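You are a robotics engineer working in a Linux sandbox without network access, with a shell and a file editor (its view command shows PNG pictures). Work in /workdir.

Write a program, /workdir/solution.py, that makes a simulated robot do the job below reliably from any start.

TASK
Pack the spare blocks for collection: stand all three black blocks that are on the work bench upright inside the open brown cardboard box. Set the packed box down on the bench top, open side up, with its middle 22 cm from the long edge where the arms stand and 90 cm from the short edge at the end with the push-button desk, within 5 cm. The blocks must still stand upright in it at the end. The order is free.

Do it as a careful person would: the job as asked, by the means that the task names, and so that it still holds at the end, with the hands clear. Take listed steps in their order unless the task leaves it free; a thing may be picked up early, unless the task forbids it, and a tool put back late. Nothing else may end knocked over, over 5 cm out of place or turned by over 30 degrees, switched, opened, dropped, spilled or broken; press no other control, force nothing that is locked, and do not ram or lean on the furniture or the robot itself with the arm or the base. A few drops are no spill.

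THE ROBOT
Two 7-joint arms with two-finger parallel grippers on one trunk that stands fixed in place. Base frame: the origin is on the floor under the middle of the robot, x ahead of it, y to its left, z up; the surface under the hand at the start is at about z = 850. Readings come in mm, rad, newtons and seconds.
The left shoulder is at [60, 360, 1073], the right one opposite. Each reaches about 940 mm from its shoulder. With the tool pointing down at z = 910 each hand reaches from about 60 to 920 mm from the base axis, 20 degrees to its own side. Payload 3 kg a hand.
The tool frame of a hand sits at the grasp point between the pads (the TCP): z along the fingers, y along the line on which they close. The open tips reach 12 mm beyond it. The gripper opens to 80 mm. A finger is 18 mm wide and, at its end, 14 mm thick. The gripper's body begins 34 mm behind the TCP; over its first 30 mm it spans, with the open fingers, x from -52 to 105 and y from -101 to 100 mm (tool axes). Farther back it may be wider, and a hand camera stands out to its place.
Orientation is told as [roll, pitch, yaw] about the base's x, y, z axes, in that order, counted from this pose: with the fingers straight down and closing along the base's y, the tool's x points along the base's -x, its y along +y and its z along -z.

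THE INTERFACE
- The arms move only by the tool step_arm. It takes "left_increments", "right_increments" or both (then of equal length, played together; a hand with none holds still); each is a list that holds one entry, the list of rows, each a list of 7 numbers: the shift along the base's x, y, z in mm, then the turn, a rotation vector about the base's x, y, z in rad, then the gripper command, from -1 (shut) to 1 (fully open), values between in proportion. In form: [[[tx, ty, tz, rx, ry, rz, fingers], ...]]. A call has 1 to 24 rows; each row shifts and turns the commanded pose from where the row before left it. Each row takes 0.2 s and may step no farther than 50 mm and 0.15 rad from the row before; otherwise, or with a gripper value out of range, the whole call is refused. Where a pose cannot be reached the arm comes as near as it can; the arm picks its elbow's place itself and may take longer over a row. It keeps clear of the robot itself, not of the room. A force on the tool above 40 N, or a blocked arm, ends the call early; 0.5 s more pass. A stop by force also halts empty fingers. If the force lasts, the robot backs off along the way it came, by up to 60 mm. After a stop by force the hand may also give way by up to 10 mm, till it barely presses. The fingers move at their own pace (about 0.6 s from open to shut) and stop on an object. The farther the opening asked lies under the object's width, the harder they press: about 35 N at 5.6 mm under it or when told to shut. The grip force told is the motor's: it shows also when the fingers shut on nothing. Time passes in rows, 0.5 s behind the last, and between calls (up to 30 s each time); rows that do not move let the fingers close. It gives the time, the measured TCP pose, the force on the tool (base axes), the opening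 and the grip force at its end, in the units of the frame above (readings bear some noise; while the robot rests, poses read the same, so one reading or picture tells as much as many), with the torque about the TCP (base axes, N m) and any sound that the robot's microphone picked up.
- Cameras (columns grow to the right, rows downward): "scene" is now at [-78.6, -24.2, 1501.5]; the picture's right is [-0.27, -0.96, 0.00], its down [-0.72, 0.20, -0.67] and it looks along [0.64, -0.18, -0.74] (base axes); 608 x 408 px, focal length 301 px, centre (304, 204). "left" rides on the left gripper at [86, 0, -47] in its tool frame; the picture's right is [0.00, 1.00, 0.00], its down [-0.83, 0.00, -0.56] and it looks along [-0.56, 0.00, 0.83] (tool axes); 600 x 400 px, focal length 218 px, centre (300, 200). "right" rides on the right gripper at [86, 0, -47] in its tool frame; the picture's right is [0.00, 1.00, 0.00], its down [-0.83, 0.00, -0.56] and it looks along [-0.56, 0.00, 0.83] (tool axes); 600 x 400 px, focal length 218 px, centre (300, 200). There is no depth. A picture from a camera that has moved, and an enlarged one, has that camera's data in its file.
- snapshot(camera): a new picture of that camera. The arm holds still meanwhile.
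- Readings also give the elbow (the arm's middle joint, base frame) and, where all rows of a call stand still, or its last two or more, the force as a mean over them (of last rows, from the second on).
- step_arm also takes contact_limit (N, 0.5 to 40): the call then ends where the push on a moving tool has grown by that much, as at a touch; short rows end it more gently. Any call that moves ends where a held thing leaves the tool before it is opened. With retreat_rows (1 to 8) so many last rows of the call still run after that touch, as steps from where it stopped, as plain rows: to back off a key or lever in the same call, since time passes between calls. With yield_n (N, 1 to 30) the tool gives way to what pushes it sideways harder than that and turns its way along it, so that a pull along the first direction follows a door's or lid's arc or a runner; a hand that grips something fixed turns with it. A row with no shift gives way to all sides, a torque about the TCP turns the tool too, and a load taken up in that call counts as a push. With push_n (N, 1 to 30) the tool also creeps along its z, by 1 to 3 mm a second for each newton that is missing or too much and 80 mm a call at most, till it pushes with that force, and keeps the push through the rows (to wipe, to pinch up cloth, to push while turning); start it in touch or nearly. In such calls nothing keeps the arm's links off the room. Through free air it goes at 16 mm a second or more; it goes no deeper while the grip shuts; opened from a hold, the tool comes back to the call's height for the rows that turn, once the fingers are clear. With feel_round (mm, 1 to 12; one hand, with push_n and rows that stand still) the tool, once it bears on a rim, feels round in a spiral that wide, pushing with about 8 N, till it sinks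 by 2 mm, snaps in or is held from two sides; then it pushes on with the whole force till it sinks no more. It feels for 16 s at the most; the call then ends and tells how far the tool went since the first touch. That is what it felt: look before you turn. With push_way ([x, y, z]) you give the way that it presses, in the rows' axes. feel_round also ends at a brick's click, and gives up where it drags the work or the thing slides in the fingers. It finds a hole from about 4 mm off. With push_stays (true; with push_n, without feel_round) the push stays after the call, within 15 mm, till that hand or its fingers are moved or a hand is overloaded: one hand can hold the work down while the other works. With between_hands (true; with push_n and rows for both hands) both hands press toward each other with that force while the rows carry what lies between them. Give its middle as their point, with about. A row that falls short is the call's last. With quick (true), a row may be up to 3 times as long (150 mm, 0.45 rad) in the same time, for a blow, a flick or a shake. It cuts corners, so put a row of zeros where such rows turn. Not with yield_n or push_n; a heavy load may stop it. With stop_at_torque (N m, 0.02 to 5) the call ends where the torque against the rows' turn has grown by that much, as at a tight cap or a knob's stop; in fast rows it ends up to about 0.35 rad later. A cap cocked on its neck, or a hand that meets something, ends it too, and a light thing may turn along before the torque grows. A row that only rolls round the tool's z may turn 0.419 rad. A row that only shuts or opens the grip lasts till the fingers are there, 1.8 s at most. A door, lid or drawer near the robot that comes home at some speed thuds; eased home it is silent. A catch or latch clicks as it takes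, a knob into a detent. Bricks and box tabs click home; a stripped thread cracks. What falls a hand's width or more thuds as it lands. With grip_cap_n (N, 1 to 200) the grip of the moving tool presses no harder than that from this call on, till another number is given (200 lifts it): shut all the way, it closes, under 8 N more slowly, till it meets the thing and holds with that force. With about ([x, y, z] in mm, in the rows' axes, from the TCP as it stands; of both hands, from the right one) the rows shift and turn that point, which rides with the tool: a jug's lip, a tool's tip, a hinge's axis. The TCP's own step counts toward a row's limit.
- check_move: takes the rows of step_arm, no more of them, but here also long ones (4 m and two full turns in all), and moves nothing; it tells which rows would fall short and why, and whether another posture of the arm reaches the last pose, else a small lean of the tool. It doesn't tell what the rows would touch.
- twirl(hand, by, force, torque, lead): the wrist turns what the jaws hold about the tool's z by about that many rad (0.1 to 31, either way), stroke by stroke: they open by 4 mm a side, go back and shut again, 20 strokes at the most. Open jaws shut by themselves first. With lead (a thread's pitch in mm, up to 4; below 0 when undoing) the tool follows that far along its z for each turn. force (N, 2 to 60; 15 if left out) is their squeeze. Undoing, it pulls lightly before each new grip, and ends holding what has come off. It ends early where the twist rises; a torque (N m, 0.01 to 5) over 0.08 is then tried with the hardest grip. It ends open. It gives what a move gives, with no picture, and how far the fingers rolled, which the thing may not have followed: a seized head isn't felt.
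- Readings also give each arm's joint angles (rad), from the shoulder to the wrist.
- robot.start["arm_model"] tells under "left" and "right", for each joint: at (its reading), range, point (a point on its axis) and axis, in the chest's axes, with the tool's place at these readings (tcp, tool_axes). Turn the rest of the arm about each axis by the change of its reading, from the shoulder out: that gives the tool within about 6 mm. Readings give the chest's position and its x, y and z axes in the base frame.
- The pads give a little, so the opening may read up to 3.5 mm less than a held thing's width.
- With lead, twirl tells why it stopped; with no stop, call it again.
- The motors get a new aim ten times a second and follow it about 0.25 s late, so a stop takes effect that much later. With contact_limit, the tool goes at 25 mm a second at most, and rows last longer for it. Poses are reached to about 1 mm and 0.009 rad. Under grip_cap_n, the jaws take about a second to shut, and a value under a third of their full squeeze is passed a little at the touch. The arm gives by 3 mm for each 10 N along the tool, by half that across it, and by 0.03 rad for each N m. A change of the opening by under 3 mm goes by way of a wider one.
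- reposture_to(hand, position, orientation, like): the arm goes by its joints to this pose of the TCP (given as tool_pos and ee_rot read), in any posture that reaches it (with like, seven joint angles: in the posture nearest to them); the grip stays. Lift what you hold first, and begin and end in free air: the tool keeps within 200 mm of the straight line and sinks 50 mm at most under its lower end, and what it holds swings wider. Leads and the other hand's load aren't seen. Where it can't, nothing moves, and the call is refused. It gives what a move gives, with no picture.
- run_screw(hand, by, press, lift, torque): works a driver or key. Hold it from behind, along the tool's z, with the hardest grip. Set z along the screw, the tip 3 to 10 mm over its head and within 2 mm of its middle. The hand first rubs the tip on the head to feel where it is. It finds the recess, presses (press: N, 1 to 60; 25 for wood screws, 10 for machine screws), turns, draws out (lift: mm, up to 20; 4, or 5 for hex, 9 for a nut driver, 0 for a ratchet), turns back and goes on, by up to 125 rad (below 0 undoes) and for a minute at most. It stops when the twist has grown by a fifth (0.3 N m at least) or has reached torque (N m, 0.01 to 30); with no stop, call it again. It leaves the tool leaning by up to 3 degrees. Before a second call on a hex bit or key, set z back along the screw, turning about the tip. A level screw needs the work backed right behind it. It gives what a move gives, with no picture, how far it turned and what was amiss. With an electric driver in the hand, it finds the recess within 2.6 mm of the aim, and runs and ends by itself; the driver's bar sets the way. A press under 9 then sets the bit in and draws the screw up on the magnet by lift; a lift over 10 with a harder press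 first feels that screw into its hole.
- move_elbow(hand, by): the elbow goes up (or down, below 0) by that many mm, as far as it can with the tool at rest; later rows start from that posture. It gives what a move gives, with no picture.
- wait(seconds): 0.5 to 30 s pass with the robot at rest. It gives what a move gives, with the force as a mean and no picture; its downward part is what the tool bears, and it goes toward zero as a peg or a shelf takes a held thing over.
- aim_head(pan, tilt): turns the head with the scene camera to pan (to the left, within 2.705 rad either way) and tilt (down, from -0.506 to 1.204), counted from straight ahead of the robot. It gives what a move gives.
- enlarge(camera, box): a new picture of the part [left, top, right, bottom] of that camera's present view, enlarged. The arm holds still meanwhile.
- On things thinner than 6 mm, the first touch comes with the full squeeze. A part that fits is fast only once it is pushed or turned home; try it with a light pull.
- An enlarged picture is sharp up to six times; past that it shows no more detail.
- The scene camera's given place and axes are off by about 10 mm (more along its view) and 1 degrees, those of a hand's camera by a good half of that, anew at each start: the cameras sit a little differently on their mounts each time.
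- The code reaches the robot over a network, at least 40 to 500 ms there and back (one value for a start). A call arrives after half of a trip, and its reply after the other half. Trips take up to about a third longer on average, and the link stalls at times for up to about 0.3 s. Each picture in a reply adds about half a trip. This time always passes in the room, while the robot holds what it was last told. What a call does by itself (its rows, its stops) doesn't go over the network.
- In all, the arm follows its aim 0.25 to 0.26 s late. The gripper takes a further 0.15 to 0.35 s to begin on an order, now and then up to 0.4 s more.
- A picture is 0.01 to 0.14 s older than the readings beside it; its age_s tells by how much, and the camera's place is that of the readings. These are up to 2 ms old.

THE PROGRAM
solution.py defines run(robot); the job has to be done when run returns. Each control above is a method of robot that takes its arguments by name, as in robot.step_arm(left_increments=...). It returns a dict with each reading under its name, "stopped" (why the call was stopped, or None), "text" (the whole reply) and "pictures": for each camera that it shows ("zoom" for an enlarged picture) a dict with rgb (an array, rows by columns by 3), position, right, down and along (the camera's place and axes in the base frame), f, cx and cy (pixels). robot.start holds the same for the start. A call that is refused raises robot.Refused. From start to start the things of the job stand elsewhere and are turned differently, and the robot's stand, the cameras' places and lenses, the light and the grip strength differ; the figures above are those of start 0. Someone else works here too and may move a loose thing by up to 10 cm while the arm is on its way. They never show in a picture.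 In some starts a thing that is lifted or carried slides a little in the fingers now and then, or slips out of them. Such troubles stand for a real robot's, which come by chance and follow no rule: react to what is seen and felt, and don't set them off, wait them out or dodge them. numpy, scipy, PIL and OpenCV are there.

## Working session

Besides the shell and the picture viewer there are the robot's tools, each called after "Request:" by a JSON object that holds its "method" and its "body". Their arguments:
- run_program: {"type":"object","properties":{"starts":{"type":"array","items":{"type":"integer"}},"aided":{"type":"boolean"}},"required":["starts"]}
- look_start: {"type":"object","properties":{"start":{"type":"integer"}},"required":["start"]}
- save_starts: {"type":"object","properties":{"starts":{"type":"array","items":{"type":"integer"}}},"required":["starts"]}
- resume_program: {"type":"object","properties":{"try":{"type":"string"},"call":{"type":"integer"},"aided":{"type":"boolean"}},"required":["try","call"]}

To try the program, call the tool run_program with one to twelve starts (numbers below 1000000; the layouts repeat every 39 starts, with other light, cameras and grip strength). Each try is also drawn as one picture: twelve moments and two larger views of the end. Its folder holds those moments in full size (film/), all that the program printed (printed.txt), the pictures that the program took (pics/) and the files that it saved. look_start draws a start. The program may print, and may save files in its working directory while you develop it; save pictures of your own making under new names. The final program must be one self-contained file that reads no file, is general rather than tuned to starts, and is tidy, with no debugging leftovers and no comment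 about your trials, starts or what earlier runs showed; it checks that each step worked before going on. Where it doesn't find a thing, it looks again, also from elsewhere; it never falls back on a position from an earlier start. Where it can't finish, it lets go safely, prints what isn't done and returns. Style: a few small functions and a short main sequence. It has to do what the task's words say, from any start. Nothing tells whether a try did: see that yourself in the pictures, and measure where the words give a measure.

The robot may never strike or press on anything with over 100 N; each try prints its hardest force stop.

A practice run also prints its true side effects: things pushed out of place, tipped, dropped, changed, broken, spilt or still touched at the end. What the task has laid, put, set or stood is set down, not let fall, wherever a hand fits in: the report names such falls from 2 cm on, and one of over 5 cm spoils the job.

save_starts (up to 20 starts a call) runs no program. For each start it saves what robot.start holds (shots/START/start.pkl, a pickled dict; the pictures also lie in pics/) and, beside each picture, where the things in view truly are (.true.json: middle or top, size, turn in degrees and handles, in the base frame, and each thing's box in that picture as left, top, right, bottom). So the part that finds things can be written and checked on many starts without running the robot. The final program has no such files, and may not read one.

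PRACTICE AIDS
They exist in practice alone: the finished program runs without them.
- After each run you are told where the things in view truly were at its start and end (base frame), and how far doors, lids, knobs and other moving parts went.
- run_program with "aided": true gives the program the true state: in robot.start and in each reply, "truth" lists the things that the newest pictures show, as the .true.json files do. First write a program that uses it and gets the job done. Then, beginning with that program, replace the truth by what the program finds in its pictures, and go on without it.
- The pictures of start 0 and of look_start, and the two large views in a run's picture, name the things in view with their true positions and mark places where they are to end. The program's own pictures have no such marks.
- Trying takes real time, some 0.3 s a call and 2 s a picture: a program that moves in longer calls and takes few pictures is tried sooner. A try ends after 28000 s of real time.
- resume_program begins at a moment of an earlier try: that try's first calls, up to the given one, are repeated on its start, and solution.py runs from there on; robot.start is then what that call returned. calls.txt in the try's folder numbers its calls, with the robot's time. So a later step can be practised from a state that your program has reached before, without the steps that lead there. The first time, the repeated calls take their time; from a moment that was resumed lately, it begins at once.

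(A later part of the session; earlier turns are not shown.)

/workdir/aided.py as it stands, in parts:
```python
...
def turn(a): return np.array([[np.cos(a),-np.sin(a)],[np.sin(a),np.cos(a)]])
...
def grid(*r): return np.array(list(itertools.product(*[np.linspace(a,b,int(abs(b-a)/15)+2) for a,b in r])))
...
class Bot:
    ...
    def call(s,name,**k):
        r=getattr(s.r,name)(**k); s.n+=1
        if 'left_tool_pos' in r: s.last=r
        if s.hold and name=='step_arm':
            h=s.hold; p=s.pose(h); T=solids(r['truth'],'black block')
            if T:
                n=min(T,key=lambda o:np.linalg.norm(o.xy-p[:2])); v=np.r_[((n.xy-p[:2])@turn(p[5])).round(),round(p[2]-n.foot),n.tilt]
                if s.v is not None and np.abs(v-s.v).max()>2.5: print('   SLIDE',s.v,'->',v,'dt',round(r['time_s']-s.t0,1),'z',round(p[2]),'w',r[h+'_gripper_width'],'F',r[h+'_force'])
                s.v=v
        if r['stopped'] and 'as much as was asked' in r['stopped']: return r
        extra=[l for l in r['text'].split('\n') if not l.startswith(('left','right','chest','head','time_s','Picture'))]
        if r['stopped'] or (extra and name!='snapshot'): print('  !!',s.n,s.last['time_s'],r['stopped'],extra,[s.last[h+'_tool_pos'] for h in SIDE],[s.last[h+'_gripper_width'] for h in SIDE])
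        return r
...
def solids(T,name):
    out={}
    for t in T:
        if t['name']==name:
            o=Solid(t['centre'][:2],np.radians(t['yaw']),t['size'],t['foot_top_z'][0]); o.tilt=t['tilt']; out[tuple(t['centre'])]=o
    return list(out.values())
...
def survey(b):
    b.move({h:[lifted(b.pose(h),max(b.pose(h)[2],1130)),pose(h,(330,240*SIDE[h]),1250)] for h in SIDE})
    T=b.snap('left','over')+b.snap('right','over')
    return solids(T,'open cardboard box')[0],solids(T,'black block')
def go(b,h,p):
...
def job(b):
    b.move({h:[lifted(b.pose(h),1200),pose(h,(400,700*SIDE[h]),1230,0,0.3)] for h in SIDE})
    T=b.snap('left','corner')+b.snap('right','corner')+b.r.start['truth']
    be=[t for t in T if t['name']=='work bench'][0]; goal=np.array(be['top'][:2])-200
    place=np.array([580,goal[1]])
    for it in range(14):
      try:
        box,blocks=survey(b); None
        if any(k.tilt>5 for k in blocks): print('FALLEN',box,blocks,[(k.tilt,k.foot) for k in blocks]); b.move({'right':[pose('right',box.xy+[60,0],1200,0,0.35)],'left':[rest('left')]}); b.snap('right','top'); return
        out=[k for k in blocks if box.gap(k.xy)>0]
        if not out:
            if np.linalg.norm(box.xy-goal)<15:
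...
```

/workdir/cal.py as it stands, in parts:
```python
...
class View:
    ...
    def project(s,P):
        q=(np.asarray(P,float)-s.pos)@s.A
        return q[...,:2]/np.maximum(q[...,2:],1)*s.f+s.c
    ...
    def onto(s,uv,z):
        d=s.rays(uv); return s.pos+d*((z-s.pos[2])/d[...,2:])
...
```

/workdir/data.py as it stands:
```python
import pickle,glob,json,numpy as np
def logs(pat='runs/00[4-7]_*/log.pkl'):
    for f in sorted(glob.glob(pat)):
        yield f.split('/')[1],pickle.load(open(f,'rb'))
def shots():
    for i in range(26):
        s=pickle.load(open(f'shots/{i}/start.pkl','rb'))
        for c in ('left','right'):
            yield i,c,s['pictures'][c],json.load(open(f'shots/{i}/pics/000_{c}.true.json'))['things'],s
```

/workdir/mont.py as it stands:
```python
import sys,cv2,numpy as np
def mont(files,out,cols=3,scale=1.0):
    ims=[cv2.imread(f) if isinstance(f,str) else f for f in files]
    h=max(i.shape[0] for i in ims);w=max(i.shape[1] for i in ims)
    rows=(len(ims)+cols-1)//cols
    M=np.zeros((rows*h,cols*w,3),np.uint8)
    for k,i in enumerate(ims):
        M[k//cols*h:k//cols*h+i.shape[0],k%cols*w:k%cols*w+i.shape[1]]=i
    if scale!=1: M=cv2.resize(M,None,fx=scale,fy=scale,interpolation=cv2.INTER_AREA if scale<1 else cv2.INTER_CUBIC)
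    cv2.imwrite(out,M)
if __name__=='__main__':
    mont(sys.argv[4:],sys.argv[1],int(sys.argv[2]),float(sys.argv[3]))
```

View /workdir/v/m.png

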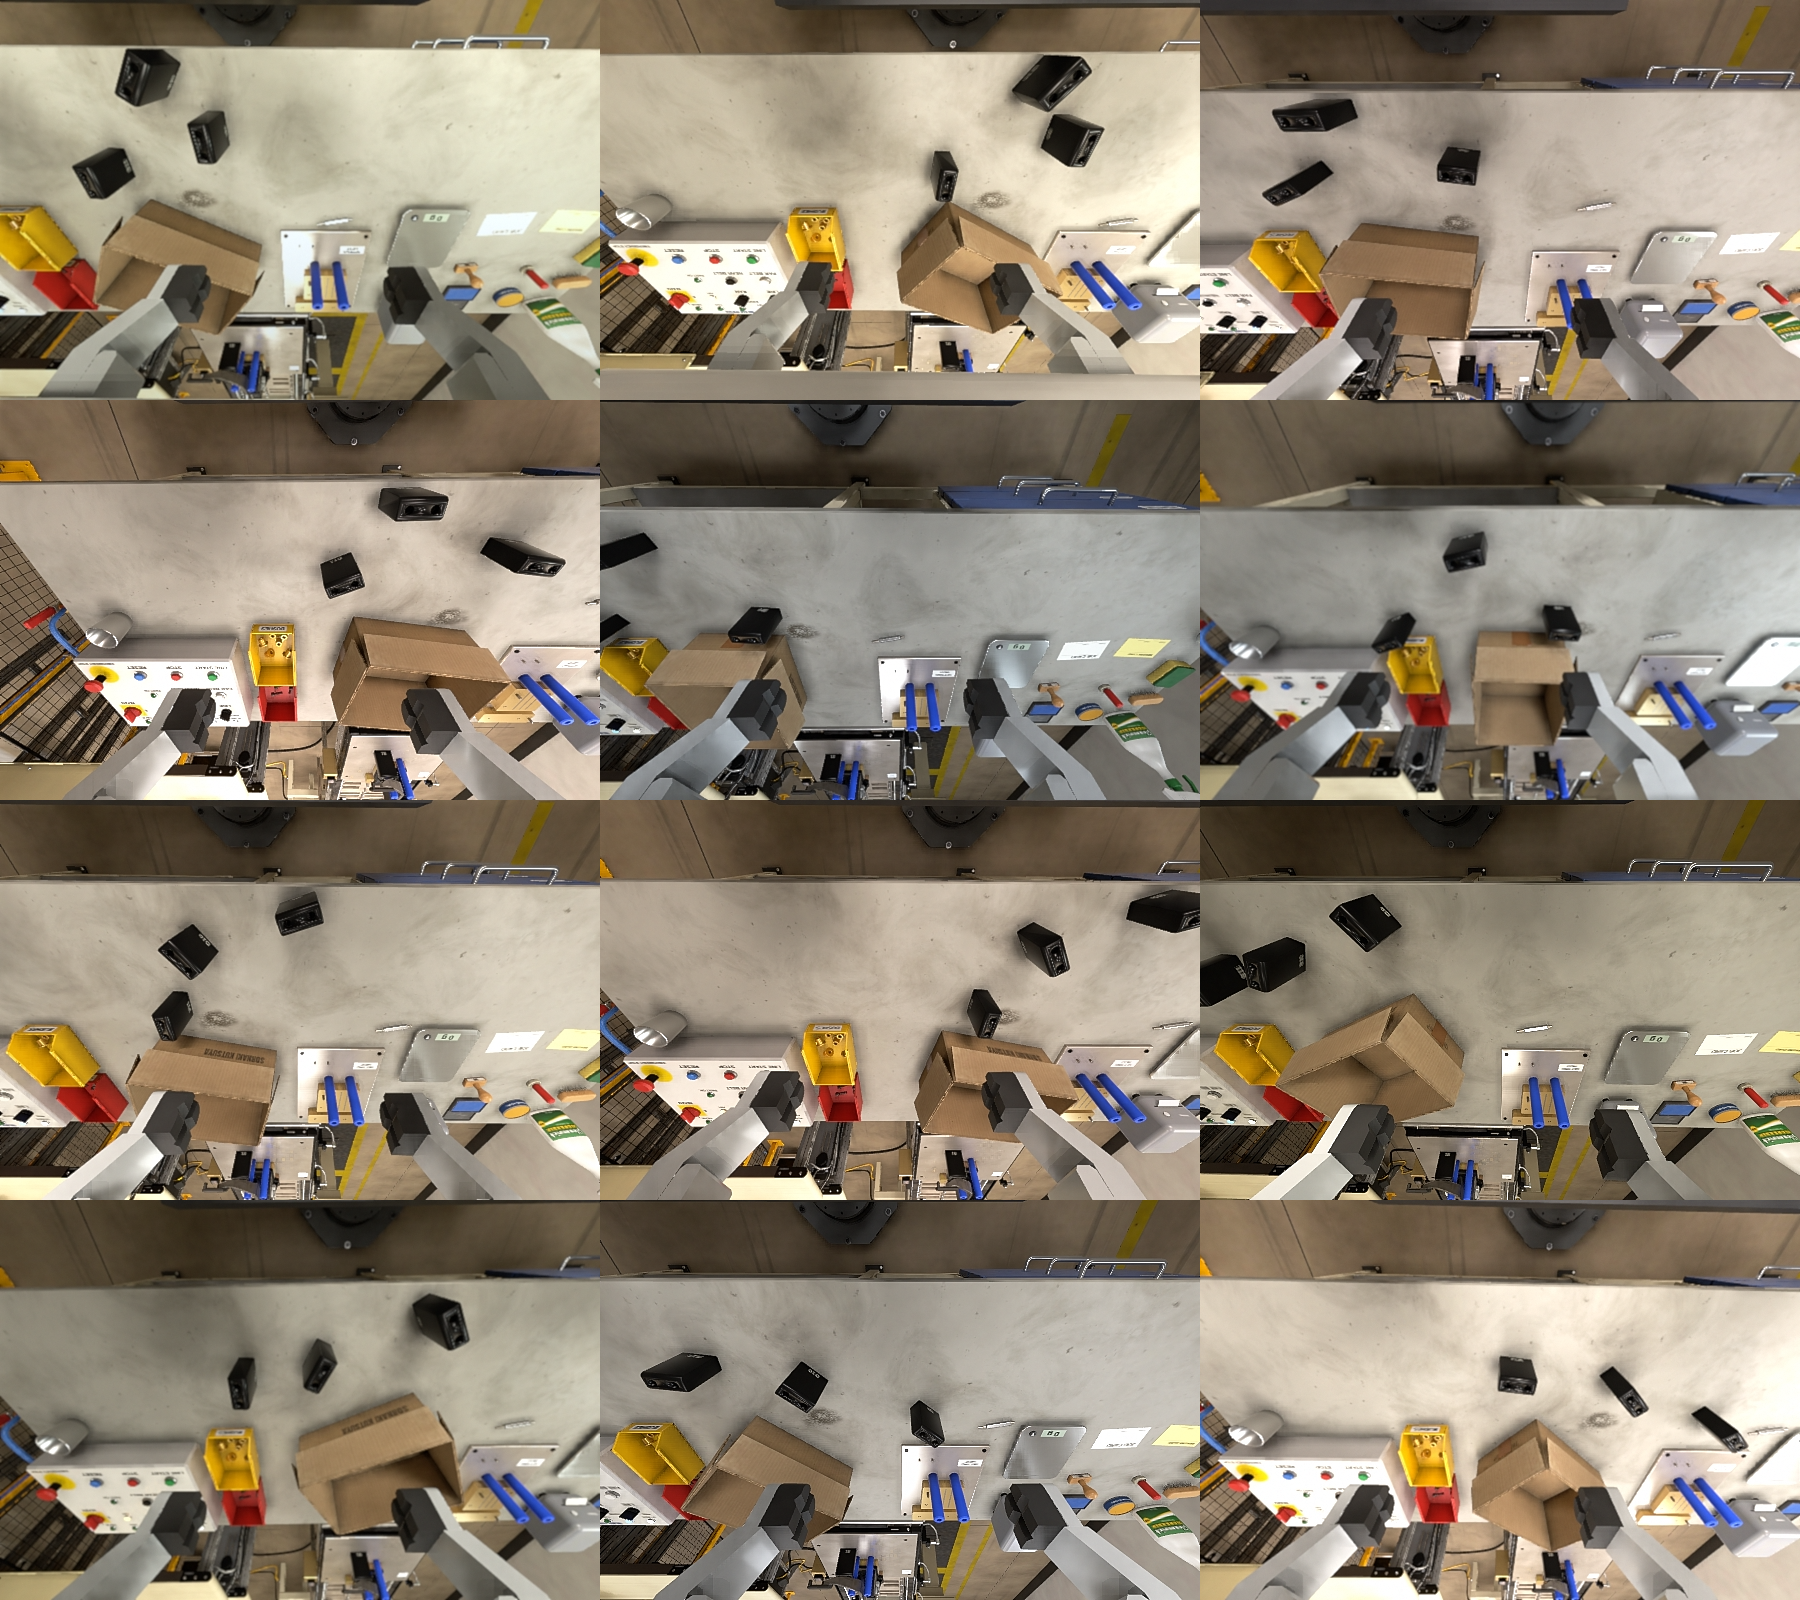

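```bash
cd /workdir && cat > col.py <<'EOF'
from data import *
from cal import View
import cv2, itertools
from aided import turn
def corners(c,yaw,size,z0):
    return np.array([np.r_[np.array(c[:2])+turn(yaw)@[a*size[0]/2,b*size[1]/2],z0+k*size[2]] for a in(-1,1) for b in(-1,1) for k in(0,1)])
def mask(v,P,er):
    m=np.zeros((400,600),np.uint8); cv2.fillConvexPoly(m,cv2.convexHull(np.round(v.project(P)).astype(np.int32)),1)
    return (cv2.erode(m,np.ones((2*er+1,)*2,np.uint8)) if er>0 else cv2.dilate(m,np.ones((-2*er+1,)*2,np.uint8)))>0
fing=np.zeros((400,600),bool); fing[255:,:225]=1; fing[255:,375:]=1; fing[360:]=1
def items():
    for n,L in logs():
        for l in L:
            if l['tag'] in('over','top') : yield n,l['pic'],l['truth']
    for i,c,p,T,s in shots(): yield f's{i}{c}',p,T
import matplotlib; matplotlib.use('Agg'); import matplotlib.pyplot as plt
fig,ax=plt.subplots(1,3,figsize=(20,7))
for n,p,T in items():
    v=View(p); im=cv2.GaussianBlur(p['rgb'].astype(np.float32),(0,0),0.8)
    be=[t for t in T if t['name']=='work bench']
    if not be: continue
    g=np.array(be[0]['top'][:2])-200
    uv=np.dstack(np.meshgrid(np.arange(600),np.arange(400))); W=v.onto(uv,850)
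    near=(W[...,0]>g[0]-200)&(W[...,0]<g[0]+100)&(abs(W[...,1])<700)&~fing
    B=np.zeros_like(near);K=B.copy();D=B.copy()
    for t in T:
        if t['name']=='open cardboard box': P=corners(t['centre'],np.radians(t['yaw']),[305,225,160],850); B|=mask(v,P,4); D|=mask(v,P,-12)
    for t in T:
        if t['name']=='black block' and t['tilt']<3: P=corners(t['centre'],np.radians(t['yaw']),t['size'],t['foot_top_z'][0]); K|=mask(v,P,4); D|=mask(v,P,-6); B&=~mask(v,P,-6)
    if (near&~D).sum()<2000: continue
    ref=np.median(im[near&~D],0); q=im/ref
    for m,c in((near&~D,'g'),(B&~fing,'r'),(K&~fing,'k')):
        x=q[m]
        if len(x)<10: continue
        x=x[np.random.randint(len(x),size=60)]
        L=x.mean(1); ax[0].plot(L,(x[:,0]-x[:,2])/(x[:,0]+x[:,2]+.02),c+'.',ms=1); ax[1].plot((x[:,0]-x[:,1])/(x[:,0]+x[:,1]+.02),(x[:,1]-x[:,2])/(x[:,1]+x[:,2]+.02),c+'.',ms=1); ax[2].plot(L,x[:,0]-x[:,2],c+'.',ms=1)
for a in ax: a.grid()
ax[1].set_xlim(-.2,.5); ax[1].set_ylim(-.2,.6)
plt.tight_layout(); plt.savefig('v/col.png',dpi=80)
EOF
python3 col.py
```

```text
Traceback (most recent call last):
  File "/workdir/col.py", line 16, in <module>
    import matplotlib; matplotlib.use('Agg'); import matplotlib.pyplot as plt
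    ^^^^^^^^^^^^^^^^^
ModuleNotFoundError: No module named 'matplotlib'
```

```bash
cd /workdir && cat > plot.py <<'EOF'
import numpy as np, cv2
class Ax:
    def __init__(s,xr,yr,w=640,h=560):
        s.xr,s.yr,s.w,s.h=xr,yr,w,h; s.im=np.full((h,w,3),255,np.uint8)
        for k,r in enumerate((xr,yr)):
            st=10**np.floor(np.log10((r[1]-r[0])/2.5))
            for t in np.arange(np.ceil(r[0]/st)*st,r[1],st):
                if k==0: x=s.px(t,0)[0]; cv2.line(s.im,(x,0),(x,h),(220,220,220)); cv2.putText(s.im,f'{t:.3g}',(x+1,h-4),0,.33,(0,0,0))
                else: y=s.px(0,t)[1]; cv2.line(s.im,(0,y),(w,y),(220,220,220)); cv2.putText(s.im,f'{t:.3g}',(1,y-2),0,.33,(0,0,0))
    def px(s,x,y): return int((x-s.xr[0])/(s.xr[1]-s.xr[0])*s.w),int(s.h-(y-s.yr[0])/(s.yr[1]-s.yr[0])*s.h)
    def plot(s,X,Y,c,r=0):
        for x,y in zip(X,Y): cv2.circle(s.im,s.px(x,y),r,dict(g=(0,170,0),r=(0,0,255),k=(0,0,0),b=(255,0,0))[c],-1)
EOF
python3 - <<'EOF'
import re
s=open('/workdir/col.py').read()
s=s.replace("import matplotlib; matplotlib.use('Agg'); import matplotlib.pyplot as plt\nfig,ax=plt.subplots(1,3,figsize=(20,7))","from plot import Ax\nax=[Ax((0,1.4),(-.3,.7)),Ax((-.2,.5),(-.2,.6)),Ax((0,1.4),(-.2,.6))]").replace("c+'.',ms=1","c")
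s=s[:s.index('for a in ax')]+"cv2.imwrite('v/col.png',np.hstack([a.im for a in ax]))\n"
open('/workdir/col.py','w').write(s)
EOF
python3 col.py
```

```text
(no output)
```

View /workdir/v/col.png

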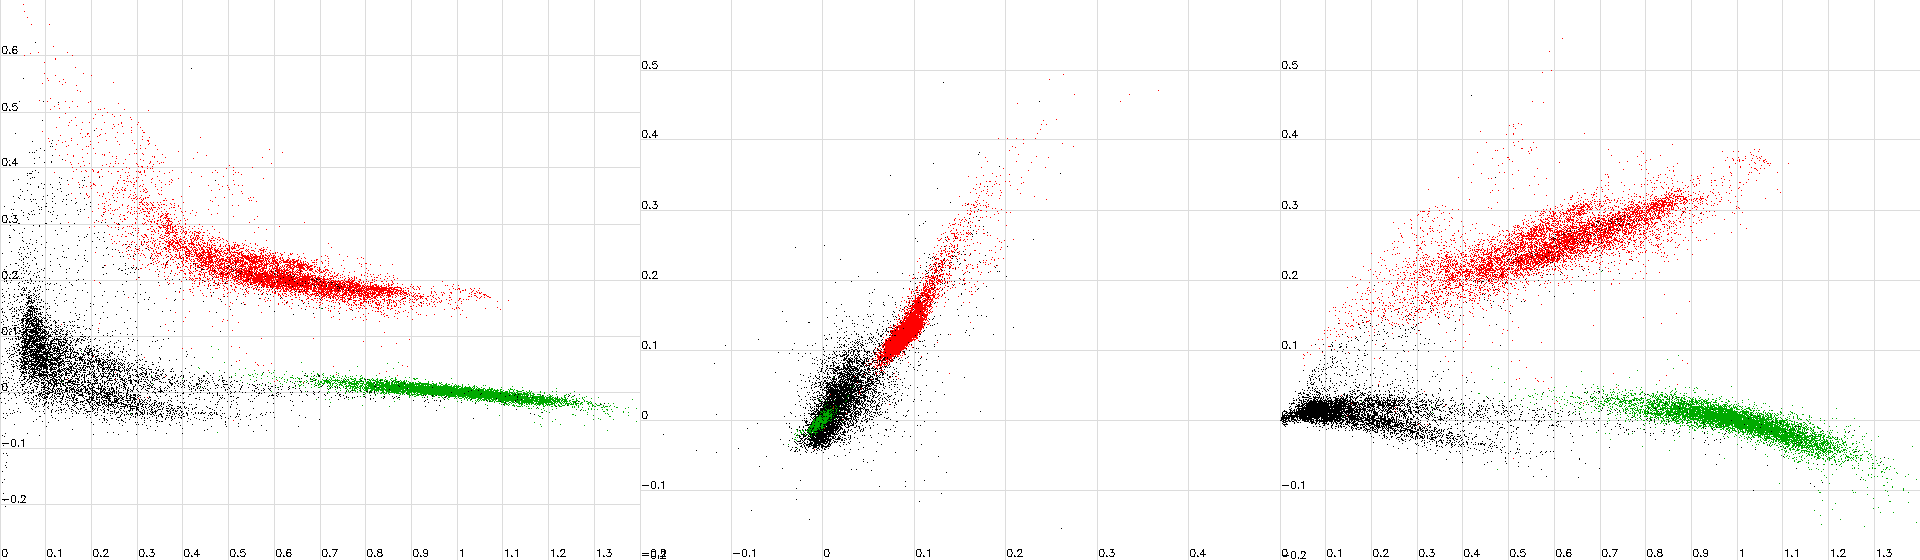

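```bash
cd /workdir && cat > t.py <<'EOF'
from data import *
from cal import View
import cv2
from mont import mont
for n,L in logs('runs/007_start[25]/log.pkl'):
  for cam in ('left','right'):
    for l in L:
        if l['cam']!=cam: continue
        v=View(l['pic']); out=[]
        for P in ([400,0,850],[420,-200,850],[420,200,850],[760,-50,850]):
            u=np.round(v.project(P)).astype(int)
            out.append(np.median(v.rgb[u[1]-3:u[1]+4,u[0]-3:u[0]+4].reshape(-1,3),0).astype(int).tolist() if 4<u[0]<595 and 4<u[1]<395 else None)
        print(n,cam,l['tag'],out,v.rgb.mean().round())
L=dict(logs('runs/007_start2/log.pkl'))['007_start2']
mont([l['pic']['rgb'][...,::-1] for l in L if l['tag'] not in('over',)][:20],'v/m.png',4,0.8)
EOF
python3 t.py | head -50
```

```text
007_start2 left corner [None, None, [140, 129, 119], None] 136.0
007_start2 left over [[174, 161, 148], [157, 146, 134], [113, 104, 96], [146, 113, 82]] 132.0
007_start2 left over [[173, 161, 148], [180, 166, 153], [109, 100, 93], [145, 112, 82]] 130.0
007_start2 left hover [[20, 18, 16], [151, 140, 128], [125, 115, 107], [95, 74, 52]] 108.0
007_start2 left held [[17, 15, 13], [163, 150, 138], [111, 102, 95], None] 120.0
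007_start2 left held [None, None, [152, 140, 128], [120, 89, 60]] 132.0
007_start2 left over [[181, 168, 155], [178, 165, 151], [164, 151, 139], [144, 112, 81]] 129.0
007_start2 left wall [[165, 152, 140], [160, 148, 136], None, [91, 67, 43]] 106.0
007_start2 left boxheld [[24, 12, 3], [132, 103, 75], None, [66, 45, 24]] 84.0
007_start2 left over [[165, 152, 140], [186, 172, 159], [144, 132, 120], [120, 91, 63]] 137.0
007_start2 left top [[152, 141, 129], [160, 149, 137], [131, 120, 110], [104, 78, 54]] 119.0
007_start2 left hover [None, None, [129, 119, 108], [155, 125, 94]] 137.0
007_start2 left held [None, None, [137, 126, 115], [114, 89, 61]] 133.0
007_start2 left held [[165, 152, 140], None, [139, 127, 116], [116, 87, 61]] 142.0
007_start2 left held [[113, 87, 62], [87, 66, 44], [96, 73, 51], None] 88.0
007_start2 left over [[146, 135, 124], [167, 154, 143], [129, 117, 107], [106, 80, 55]] 124.0
007_start2 left top [[153, 141, 130], [161, 149, 137], [131, 120, 110], [103, 78, 54]] 122.0
007_start2 left over [[150, 139, 128], [178, 164, 152], [128, 117, 106], [106, 80, 55]] 132.0
007_start2 left top [[171, 158, 145], [172, 159, 146], [141, 130, 119], [111, 83, 58]] 130.0
007_start2 left over [[137, 126, 116], [172, 159, 146], [120, 111, 100], [48, 41, 35]] 127.0
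007_start2 left wall [None, None, None, [31, 19, 10]] 114.0
007_start2 left over [[74, 67, 60], [172, 159, 146], [86, 77, 64], [98, 74, 50]] 131.0
007_start2 right corner [None, [175, 162, 145], None, [88, 58, 38]] 113.0
007_start2 right over [[222, 207, 190], [190, 175, 159], [13, 11, 9], [77, 61, 42]] 135.0
007_start2 right hover [[210, 196, 179], [120, 111, 100], [69, 63, 53], None] 121.0
007_start2 right held [[14, 12, 10], [98, 90, 80], [56, 50, 43], None] 123.0
007_start2 right held [None, [218, 203, 184], None, [98, 71, 42]] 148.0
007_start2 right over [[197, 184, 169], [176, 162, 147], [10, 8, 6], [79, 58, 39]] 119.0
007_start2 right over [[209, 194, 179], [186, 171, 155], [183, 169, 154], [66, 48, 26]] 126.0
007_start2 right over [[187, 172, 156], [187, 171, 156], [163, 149, 135], [115, 88, 59]] 127.0
007_start2 right over [[192, 178, 161], [194, 179, 163], [163, 150, 136], [121, 92, 63]] 132.0
007_start2 right hover [[173, 160, 146], None, [186, 174, 160], None] 87.0
007_start2 right held [[205, 193, 177], None, [74, 69, 64], None] 91.0
007_start2 right held [[202, 188, 171], None, [204, 189, 173], None] 99.0
007_start2 right held [None, None, None, [125, 94, 65]] 112.0
007_start2 right over [[168, 154, 140], [172, 158, 144], [137, 127, 115], [105, 80, 54]] 118.0
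007_start2 right hover [None, [178, 164, 149], None, [19, 17, 14]] 134.0
007_start2 right held [None, [181, 167, 152], None, [170, 162, 153]] 123.0
007_start2 right held [[182, 168, 154], [191, 177, 160], None, [116, 90, 61]] 124.0
007_start2 right held [None, None, None, [120, 92, 64]] 105.0
007_start2 right over [[173, 159, 145], [198, 183, 165], [145, 134, 122], [118, 90, 61]] 129.0
007_start2 right wall [None, None, None, [109, 82, 57]] 106.0
007_start2 right boxheld [[93, 70, 49], [140, 128, 115], None, [82, 66, 46]] 93.0
007_start2 right over [[85, 62, 40], [184, 170, 153], [106, 81, 56], [116, 91, 65]] 120.0
007_start2 right top [[105, 82, 59], [178, 161, 143], [94, 74, 53], [205, 188, 170]] 159.0
007_start5 left corner [None, None, [179, 174, 162], [124, 99, 68]] 139.0
007_start5 left over [[144, 137, 126], [106, 102, 95], [155, 150, 140], [112, 88, 60]] 125.0
007_start5 left over [[146, 139, 128], [160, 154, 142], [157, 151, 141], [113, 89, 60]] 126.0
007_start5 left hover [[108, 102, 94], [157, 151, 140], [161, 156, 146], None] 121.0
007_start5 left held [[15, 15, 13], [113, 114, 113], None, None] 124.0
```

View /workdir/v/m.png

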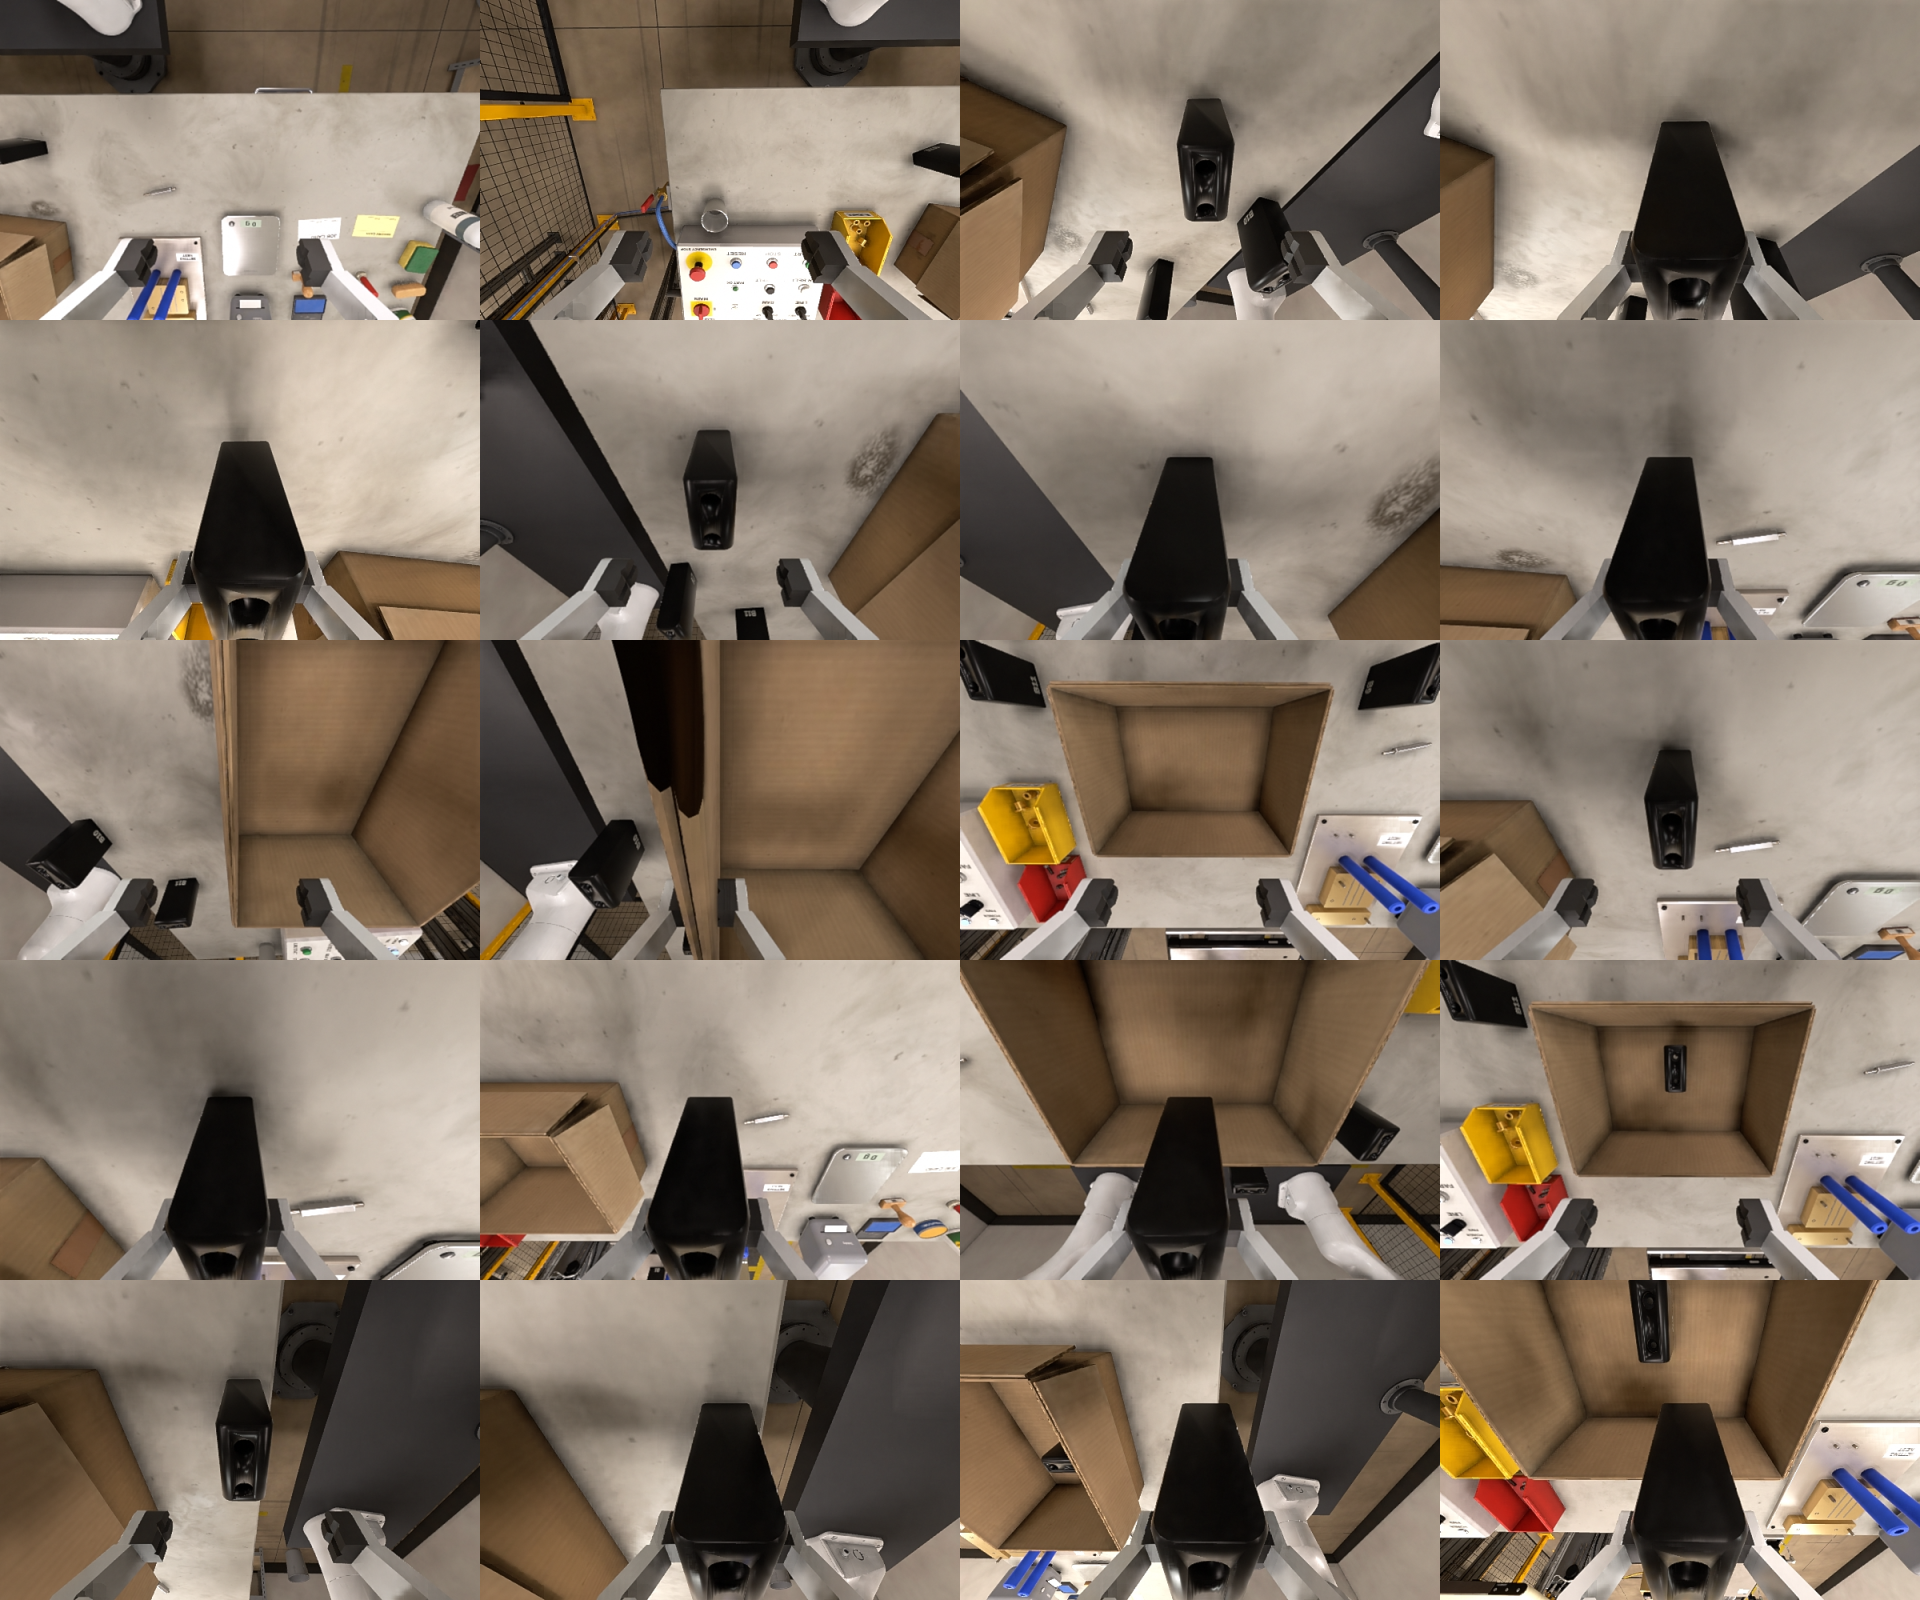

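```bash
cd /workdir && cat > per.py <<'EOF'
import itertools
from dataclasses import dataclass, replace
import cv2, numpy as np
from scipy.optimize import minimize
from scipy.spatial.transform import Rotation
BENCH=850.
def turn(a): return np.array([[np.cos(a),-np.sin(a)],[np.sin(a),np.cos(a)]])
def wrap(a,period=2*np.pi): return (a+period/2)%period-period/2
def cuboid(xs,ys,zs): return np.array(list(itertools.product(xs,ys,zs)),float)
BLOCK=np.vstack([cuboid((-35.5,35.5),(-17.5,17.5),(-48,42)),cuboid((-31,31),(-13,13),(48,))])
SHAPES={'upright':BLOCK+[0,0,48],'flat':BLOCK[:,[2,0,1]]+[0,0,18],'edge':BLOCK[:,[2,1,0]]+[0,0,36],
 'box':np.vstack([cuboid((-154,154),(-114,114),(0,)),cuboid((-158,158),(-118,118),(160,)),cuboid((-173,173),(-112,112),(60,)),cuboid((-152,152),(-133,133),(60,))])}
@dataclass
class Thing:
    kind:str; x:float; y:float; yaw:float; foot:float=BENCH
    @property
    def xy(s): return np.array([s.x,s.y])
    def corners(s):
        P=SHAPES[s.kind]; return np.c_[P[:,:2]@turn(s.yaw).T+s.xy,P[:,2]+s.foot]
    def __repr__(s): return f'<{s.kind} {s.x:.0f} {s.y:.0f} {np.degrees(s.yaw):.0f} z{s.foot:.0f}>'
def ramp(v,mid,half): return np.clip((v-mid)/half,-1,1)
class View:
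    def __init__(s,pic,white,edge,shift=np.zeros(3)):
        s.A=np.c_[pic['right'],pic['down'],pic['along']]; s.pos=pic['position']+s.A@shift; s.f=pic['f']; s.c=np.array([pic['cx'],pic['cy']])-.5
        s.rgb=pic['rgb']
        q=cv2.GaussianBlur(pic['rgb'].astype(np.float32),(0,0),0.7)/np.float32(white)
        r,g,b=np.moveaxis(q,2,0); s.light=q.mean(2); warm=r-b
        s.dark=np.minimum(ramp(s.light,.45,-.2),ramp(warm,.11,-.05))
        s.brown=np.minimum(ramp(warm,.12,.06),ramp(np.abs((r-g)/np.maximum(warm,.05)-.45),.25,-.05))
        s.ground=s.onto(BENCH)
        s.on=(s.ground[...,0]>edge+4)&(s.ground[...,0]<edge+795)
        s.fing=np.zeros((400,600),bool); s.fing[255:,:235]=1; s.fing[255:,365:]=1; s.fing[365:]=1
        s.dark=s.dark*(s.on&~s.fing)
        s.brown=np.where(s.fing|(s.dark>0)|(~s.on&(s.brown>0)),0,s.brown).astype(np.float32)
    def onto(s,z):
        d=np.dstack([*np.meshgrid((np.arange(600)-s.c[0])/s.f,(np.arange(400)-s.c[1])/s.f),np.ones((400,600))])@s.A.T
        return s.pos+d*(z-s.pos[2])/np.minimum(d[...,2:],-1e-3)
    def project(s,P):
        q=(np.asarray(P,float)-s.pos)@s.A
        return q[...,:2]/np.maximum(q[...,2:],10)*s.f+s.c
    def paint(s,P):
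        return cv2.fillConvexPoly(np.zeros((400,600),np.uint8),cv2.convexHull(np.round(16*s.project(P)).astype(np.int32)),1,shift=4)
    def cover(s,field,P):
        m=s.paint(P); return cv2.mean(getattr(s,field),m)[0]*cv2.countNonZero(m)
def climb(score,x0,steps):
    r=minimize(lambda x:-score(x0+x*steps),np.zeros(len(x0)),method='Nelder-Mead',options=dict(initial_simplex=np.vstack([np.zeros(len(x0)),np.eye(len(x0))]),xatol=.02,fatol=1e9))
    return x0+r.x*steps,-r.fun
def fit(views,t,step=10):
    field='brown' if t.kind=='box' else 'dark'
    def made(x): return replace(t,x=x[0],y=x[1],yaw=x[2])
    x,s=climb(lambda x:sum(v.cover(field,made(x).corners()) for v in views),np.array([t.x,t.y,t.yaw]),np.array([step,step,step/(150 if t.kind=='box' else 40)]))
    return made(x),s
def white_of(pic):
    v=View(pic,np.ones(3),0); G=v.ground
    return np.median(pic['rgb'][(G[...,0]>360)&(G[...,0]<540)&(abs(G[...,1])<750)&~v.fing],0)
EOF
cat > t.py <<'EOF'
from data import *
from per import *
import time
np.set_printoptions(suppress=True,linewidth=200)
from mont import mont
ims=[]
for n,L in logs('runs/007*/log.pkl'):
    be=[t for t in L[0]['truth'] if t['name']=='work bench'][0]; edge=be['top'][0]-420
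    W={l['cam']:white_of(l['pic']) for l in L[:2]}
    for l in L:
        if l['tag'] not in('top','hover','wall'): continue
        v=View(l['pic'],W[l['cam']],edge); p=l['pose']
        if l['tag']=='hover':
            t=min([t for t in l['truth'] if t['name']=='black block'],key=lambda t:np.linalg.norm(np.array(t['centre'][:2])-p[:2])); T=Thing('upright',*t['centre'][:2],np.radians(t['yaw']))
        else:
            t=[t for t in l['truth'] if t['name']=='ship carton'][0]; T=Thing('box',*t['top'][:2],np.radians(t['yaw']))
        t0=time.time(); F,s=fit([v],replace(T,x=T.x+6,y=T.y-5,yaw=T.yaw+.05)); F,s=fit([v],F,3)
        print(n,l['cam'],l['tag'],((F.xy-T.xy)@turn(p[5])).round(1),round(np.degrees(F.yaw-T.yaw),1),round(s/v.paint(F.corners()).sum(),2),round(time.time()-t0,2))
        if n in('007_start1','007_start5') and len(ims)<24:
            im=v.rgb[...,::-1].copy(); cv2.polylines(im,[cv2.convexHull(np.round(16*v.project(F.corners())).astype(np.int32))],True,(0,255,0),1,shift=4); ims.append(im)
            ims.append(np.dstack([(v.dark*127+128),(v.brown*127+128),(v.brown*127+128)]).astype(np.uint8))
mont(ims[:20],'v/m.png',4,0.8)
EOF
python3 t.py | sort -k1,3 -s
```

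```text
007_start1 left hover [-5.3 -1.9] 0.0 0.86 0.08
007_start1 left wall [-9.9  1.7] -0.6 0.8 0.09
007_start1 left wall [-13.4   4.3] -0.7 0.57 0.14
007_start1 right hover [0.1 6. ] 4.2 0.71 0.1
007_start1 right hover [0.1 5.2] 4.1 0.7 0.09
007_start1 right hover [-9.2  8. ] -2.2 0.43 0.11
007_start1 right hover [-8.2  5.8] 3.6 0.68 0.09
007_start1 right top [5.8 7.8] -0.1 0.76 0.09
007_start1 right top [ 5.6 13.5] -0.3 0.71 0.1
007_start1 right top [5.7 8.2] -0.2 0.7 0.1
007_start1 right top [6.8 7. ] 0.1 0.65 0.1
007_start1 right wall [-16.8   9.3] -0.4 0.53 0.11
007_start2 left hover [12.  -8.1] 0.4 0.97 0.07
007_start2 left hover [10.7 -7.6] -0.4 0.94 0.1
007_start2 left top [11.2 -7.6] -0.1 0.9 0.1
007_start2 left top [11.6 -7.7] 0.1 0.86 0.09
007_start2 left top [11.5 -7.8] -0.1 0.86 0.11
007_start2 left wall [26.1 -7.6] 0.1 0.78 0.12
007_start2 left wall [13.4 -4. ] -0.1 0.49 0.1
007_start2 right hover [0.7 4.3] 1.3 0.92 0.08
007_start2 right hover [0.2 3.1] -0.5 0.77 0.07
007_start2 right hover [1.7 4.5] 0.7 0.91 0.13
007_start2 right top [-1.1  7. ] 0.8 0.88 0.13
007_start2 right wall [9.9 4.1] 1.1 0.48 0.1
007_start25 right hover [ -1.5 -10.4] 0.2 0.73 0.09
007_start25 right hover [  0.4 -11. ] 10.7 0.79 0.13
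007_start3 left hover [ 4.  -3.6] -1.0 0.81 0.12
007_start3 right hover [-0.9 -3.1] 0.3 0.84 0.11
007_start3 right hover [-2.9 -2.4] 2.0 0.82 0.1
007_start3 right hover [-1.  -2.7] -0.4 0.81 0.1
007_start3 right top [-3.2 -6.2] -0.3 0.8 0.1
007_start4 left hover [ 1.2 -0.2] 0.2 0.59 0.1
007_start4 right hover [ 2.6 -1.3] 0.1 0.83 0.1
007_start4 right top [-3.5 -1. ] 0.3 0.97 0.1
007_start5 left hover [-3.   4.2] 0.3 0.95 0.08
007_start5 left hover [-2.9  4.2] 0.2 0.97 0.08
007_start5 left hover [-1.9  4.5] 0.2 0.95 0.08
007_start5 left wall [6.  9.6] -0.4 0.4 0.11
007_start5 right hover [ 2.6 -7.2] -0.9 0.93 0.07
007_start5 right hover [ 3.4 -7.4] -1.1 0.94 0.07
007_start5 right top [ 1.1 -7.4] -0.8 0.93 0.1
007_start5 right top [ 1.2 -8.1] -0.9 0.87 0.11
007_start5 right top [ 1.1 -8. ] -0.8 0.8 0.09
007_start5 right top [ 2.  -6.9] -0.7 0.77 0.1
007_start5 right wall [11.9 -8.9] -0.5 0.73 0.09
007_start5 right wall [ 9.6 -7.7] -0.3 0.49 0.08
```

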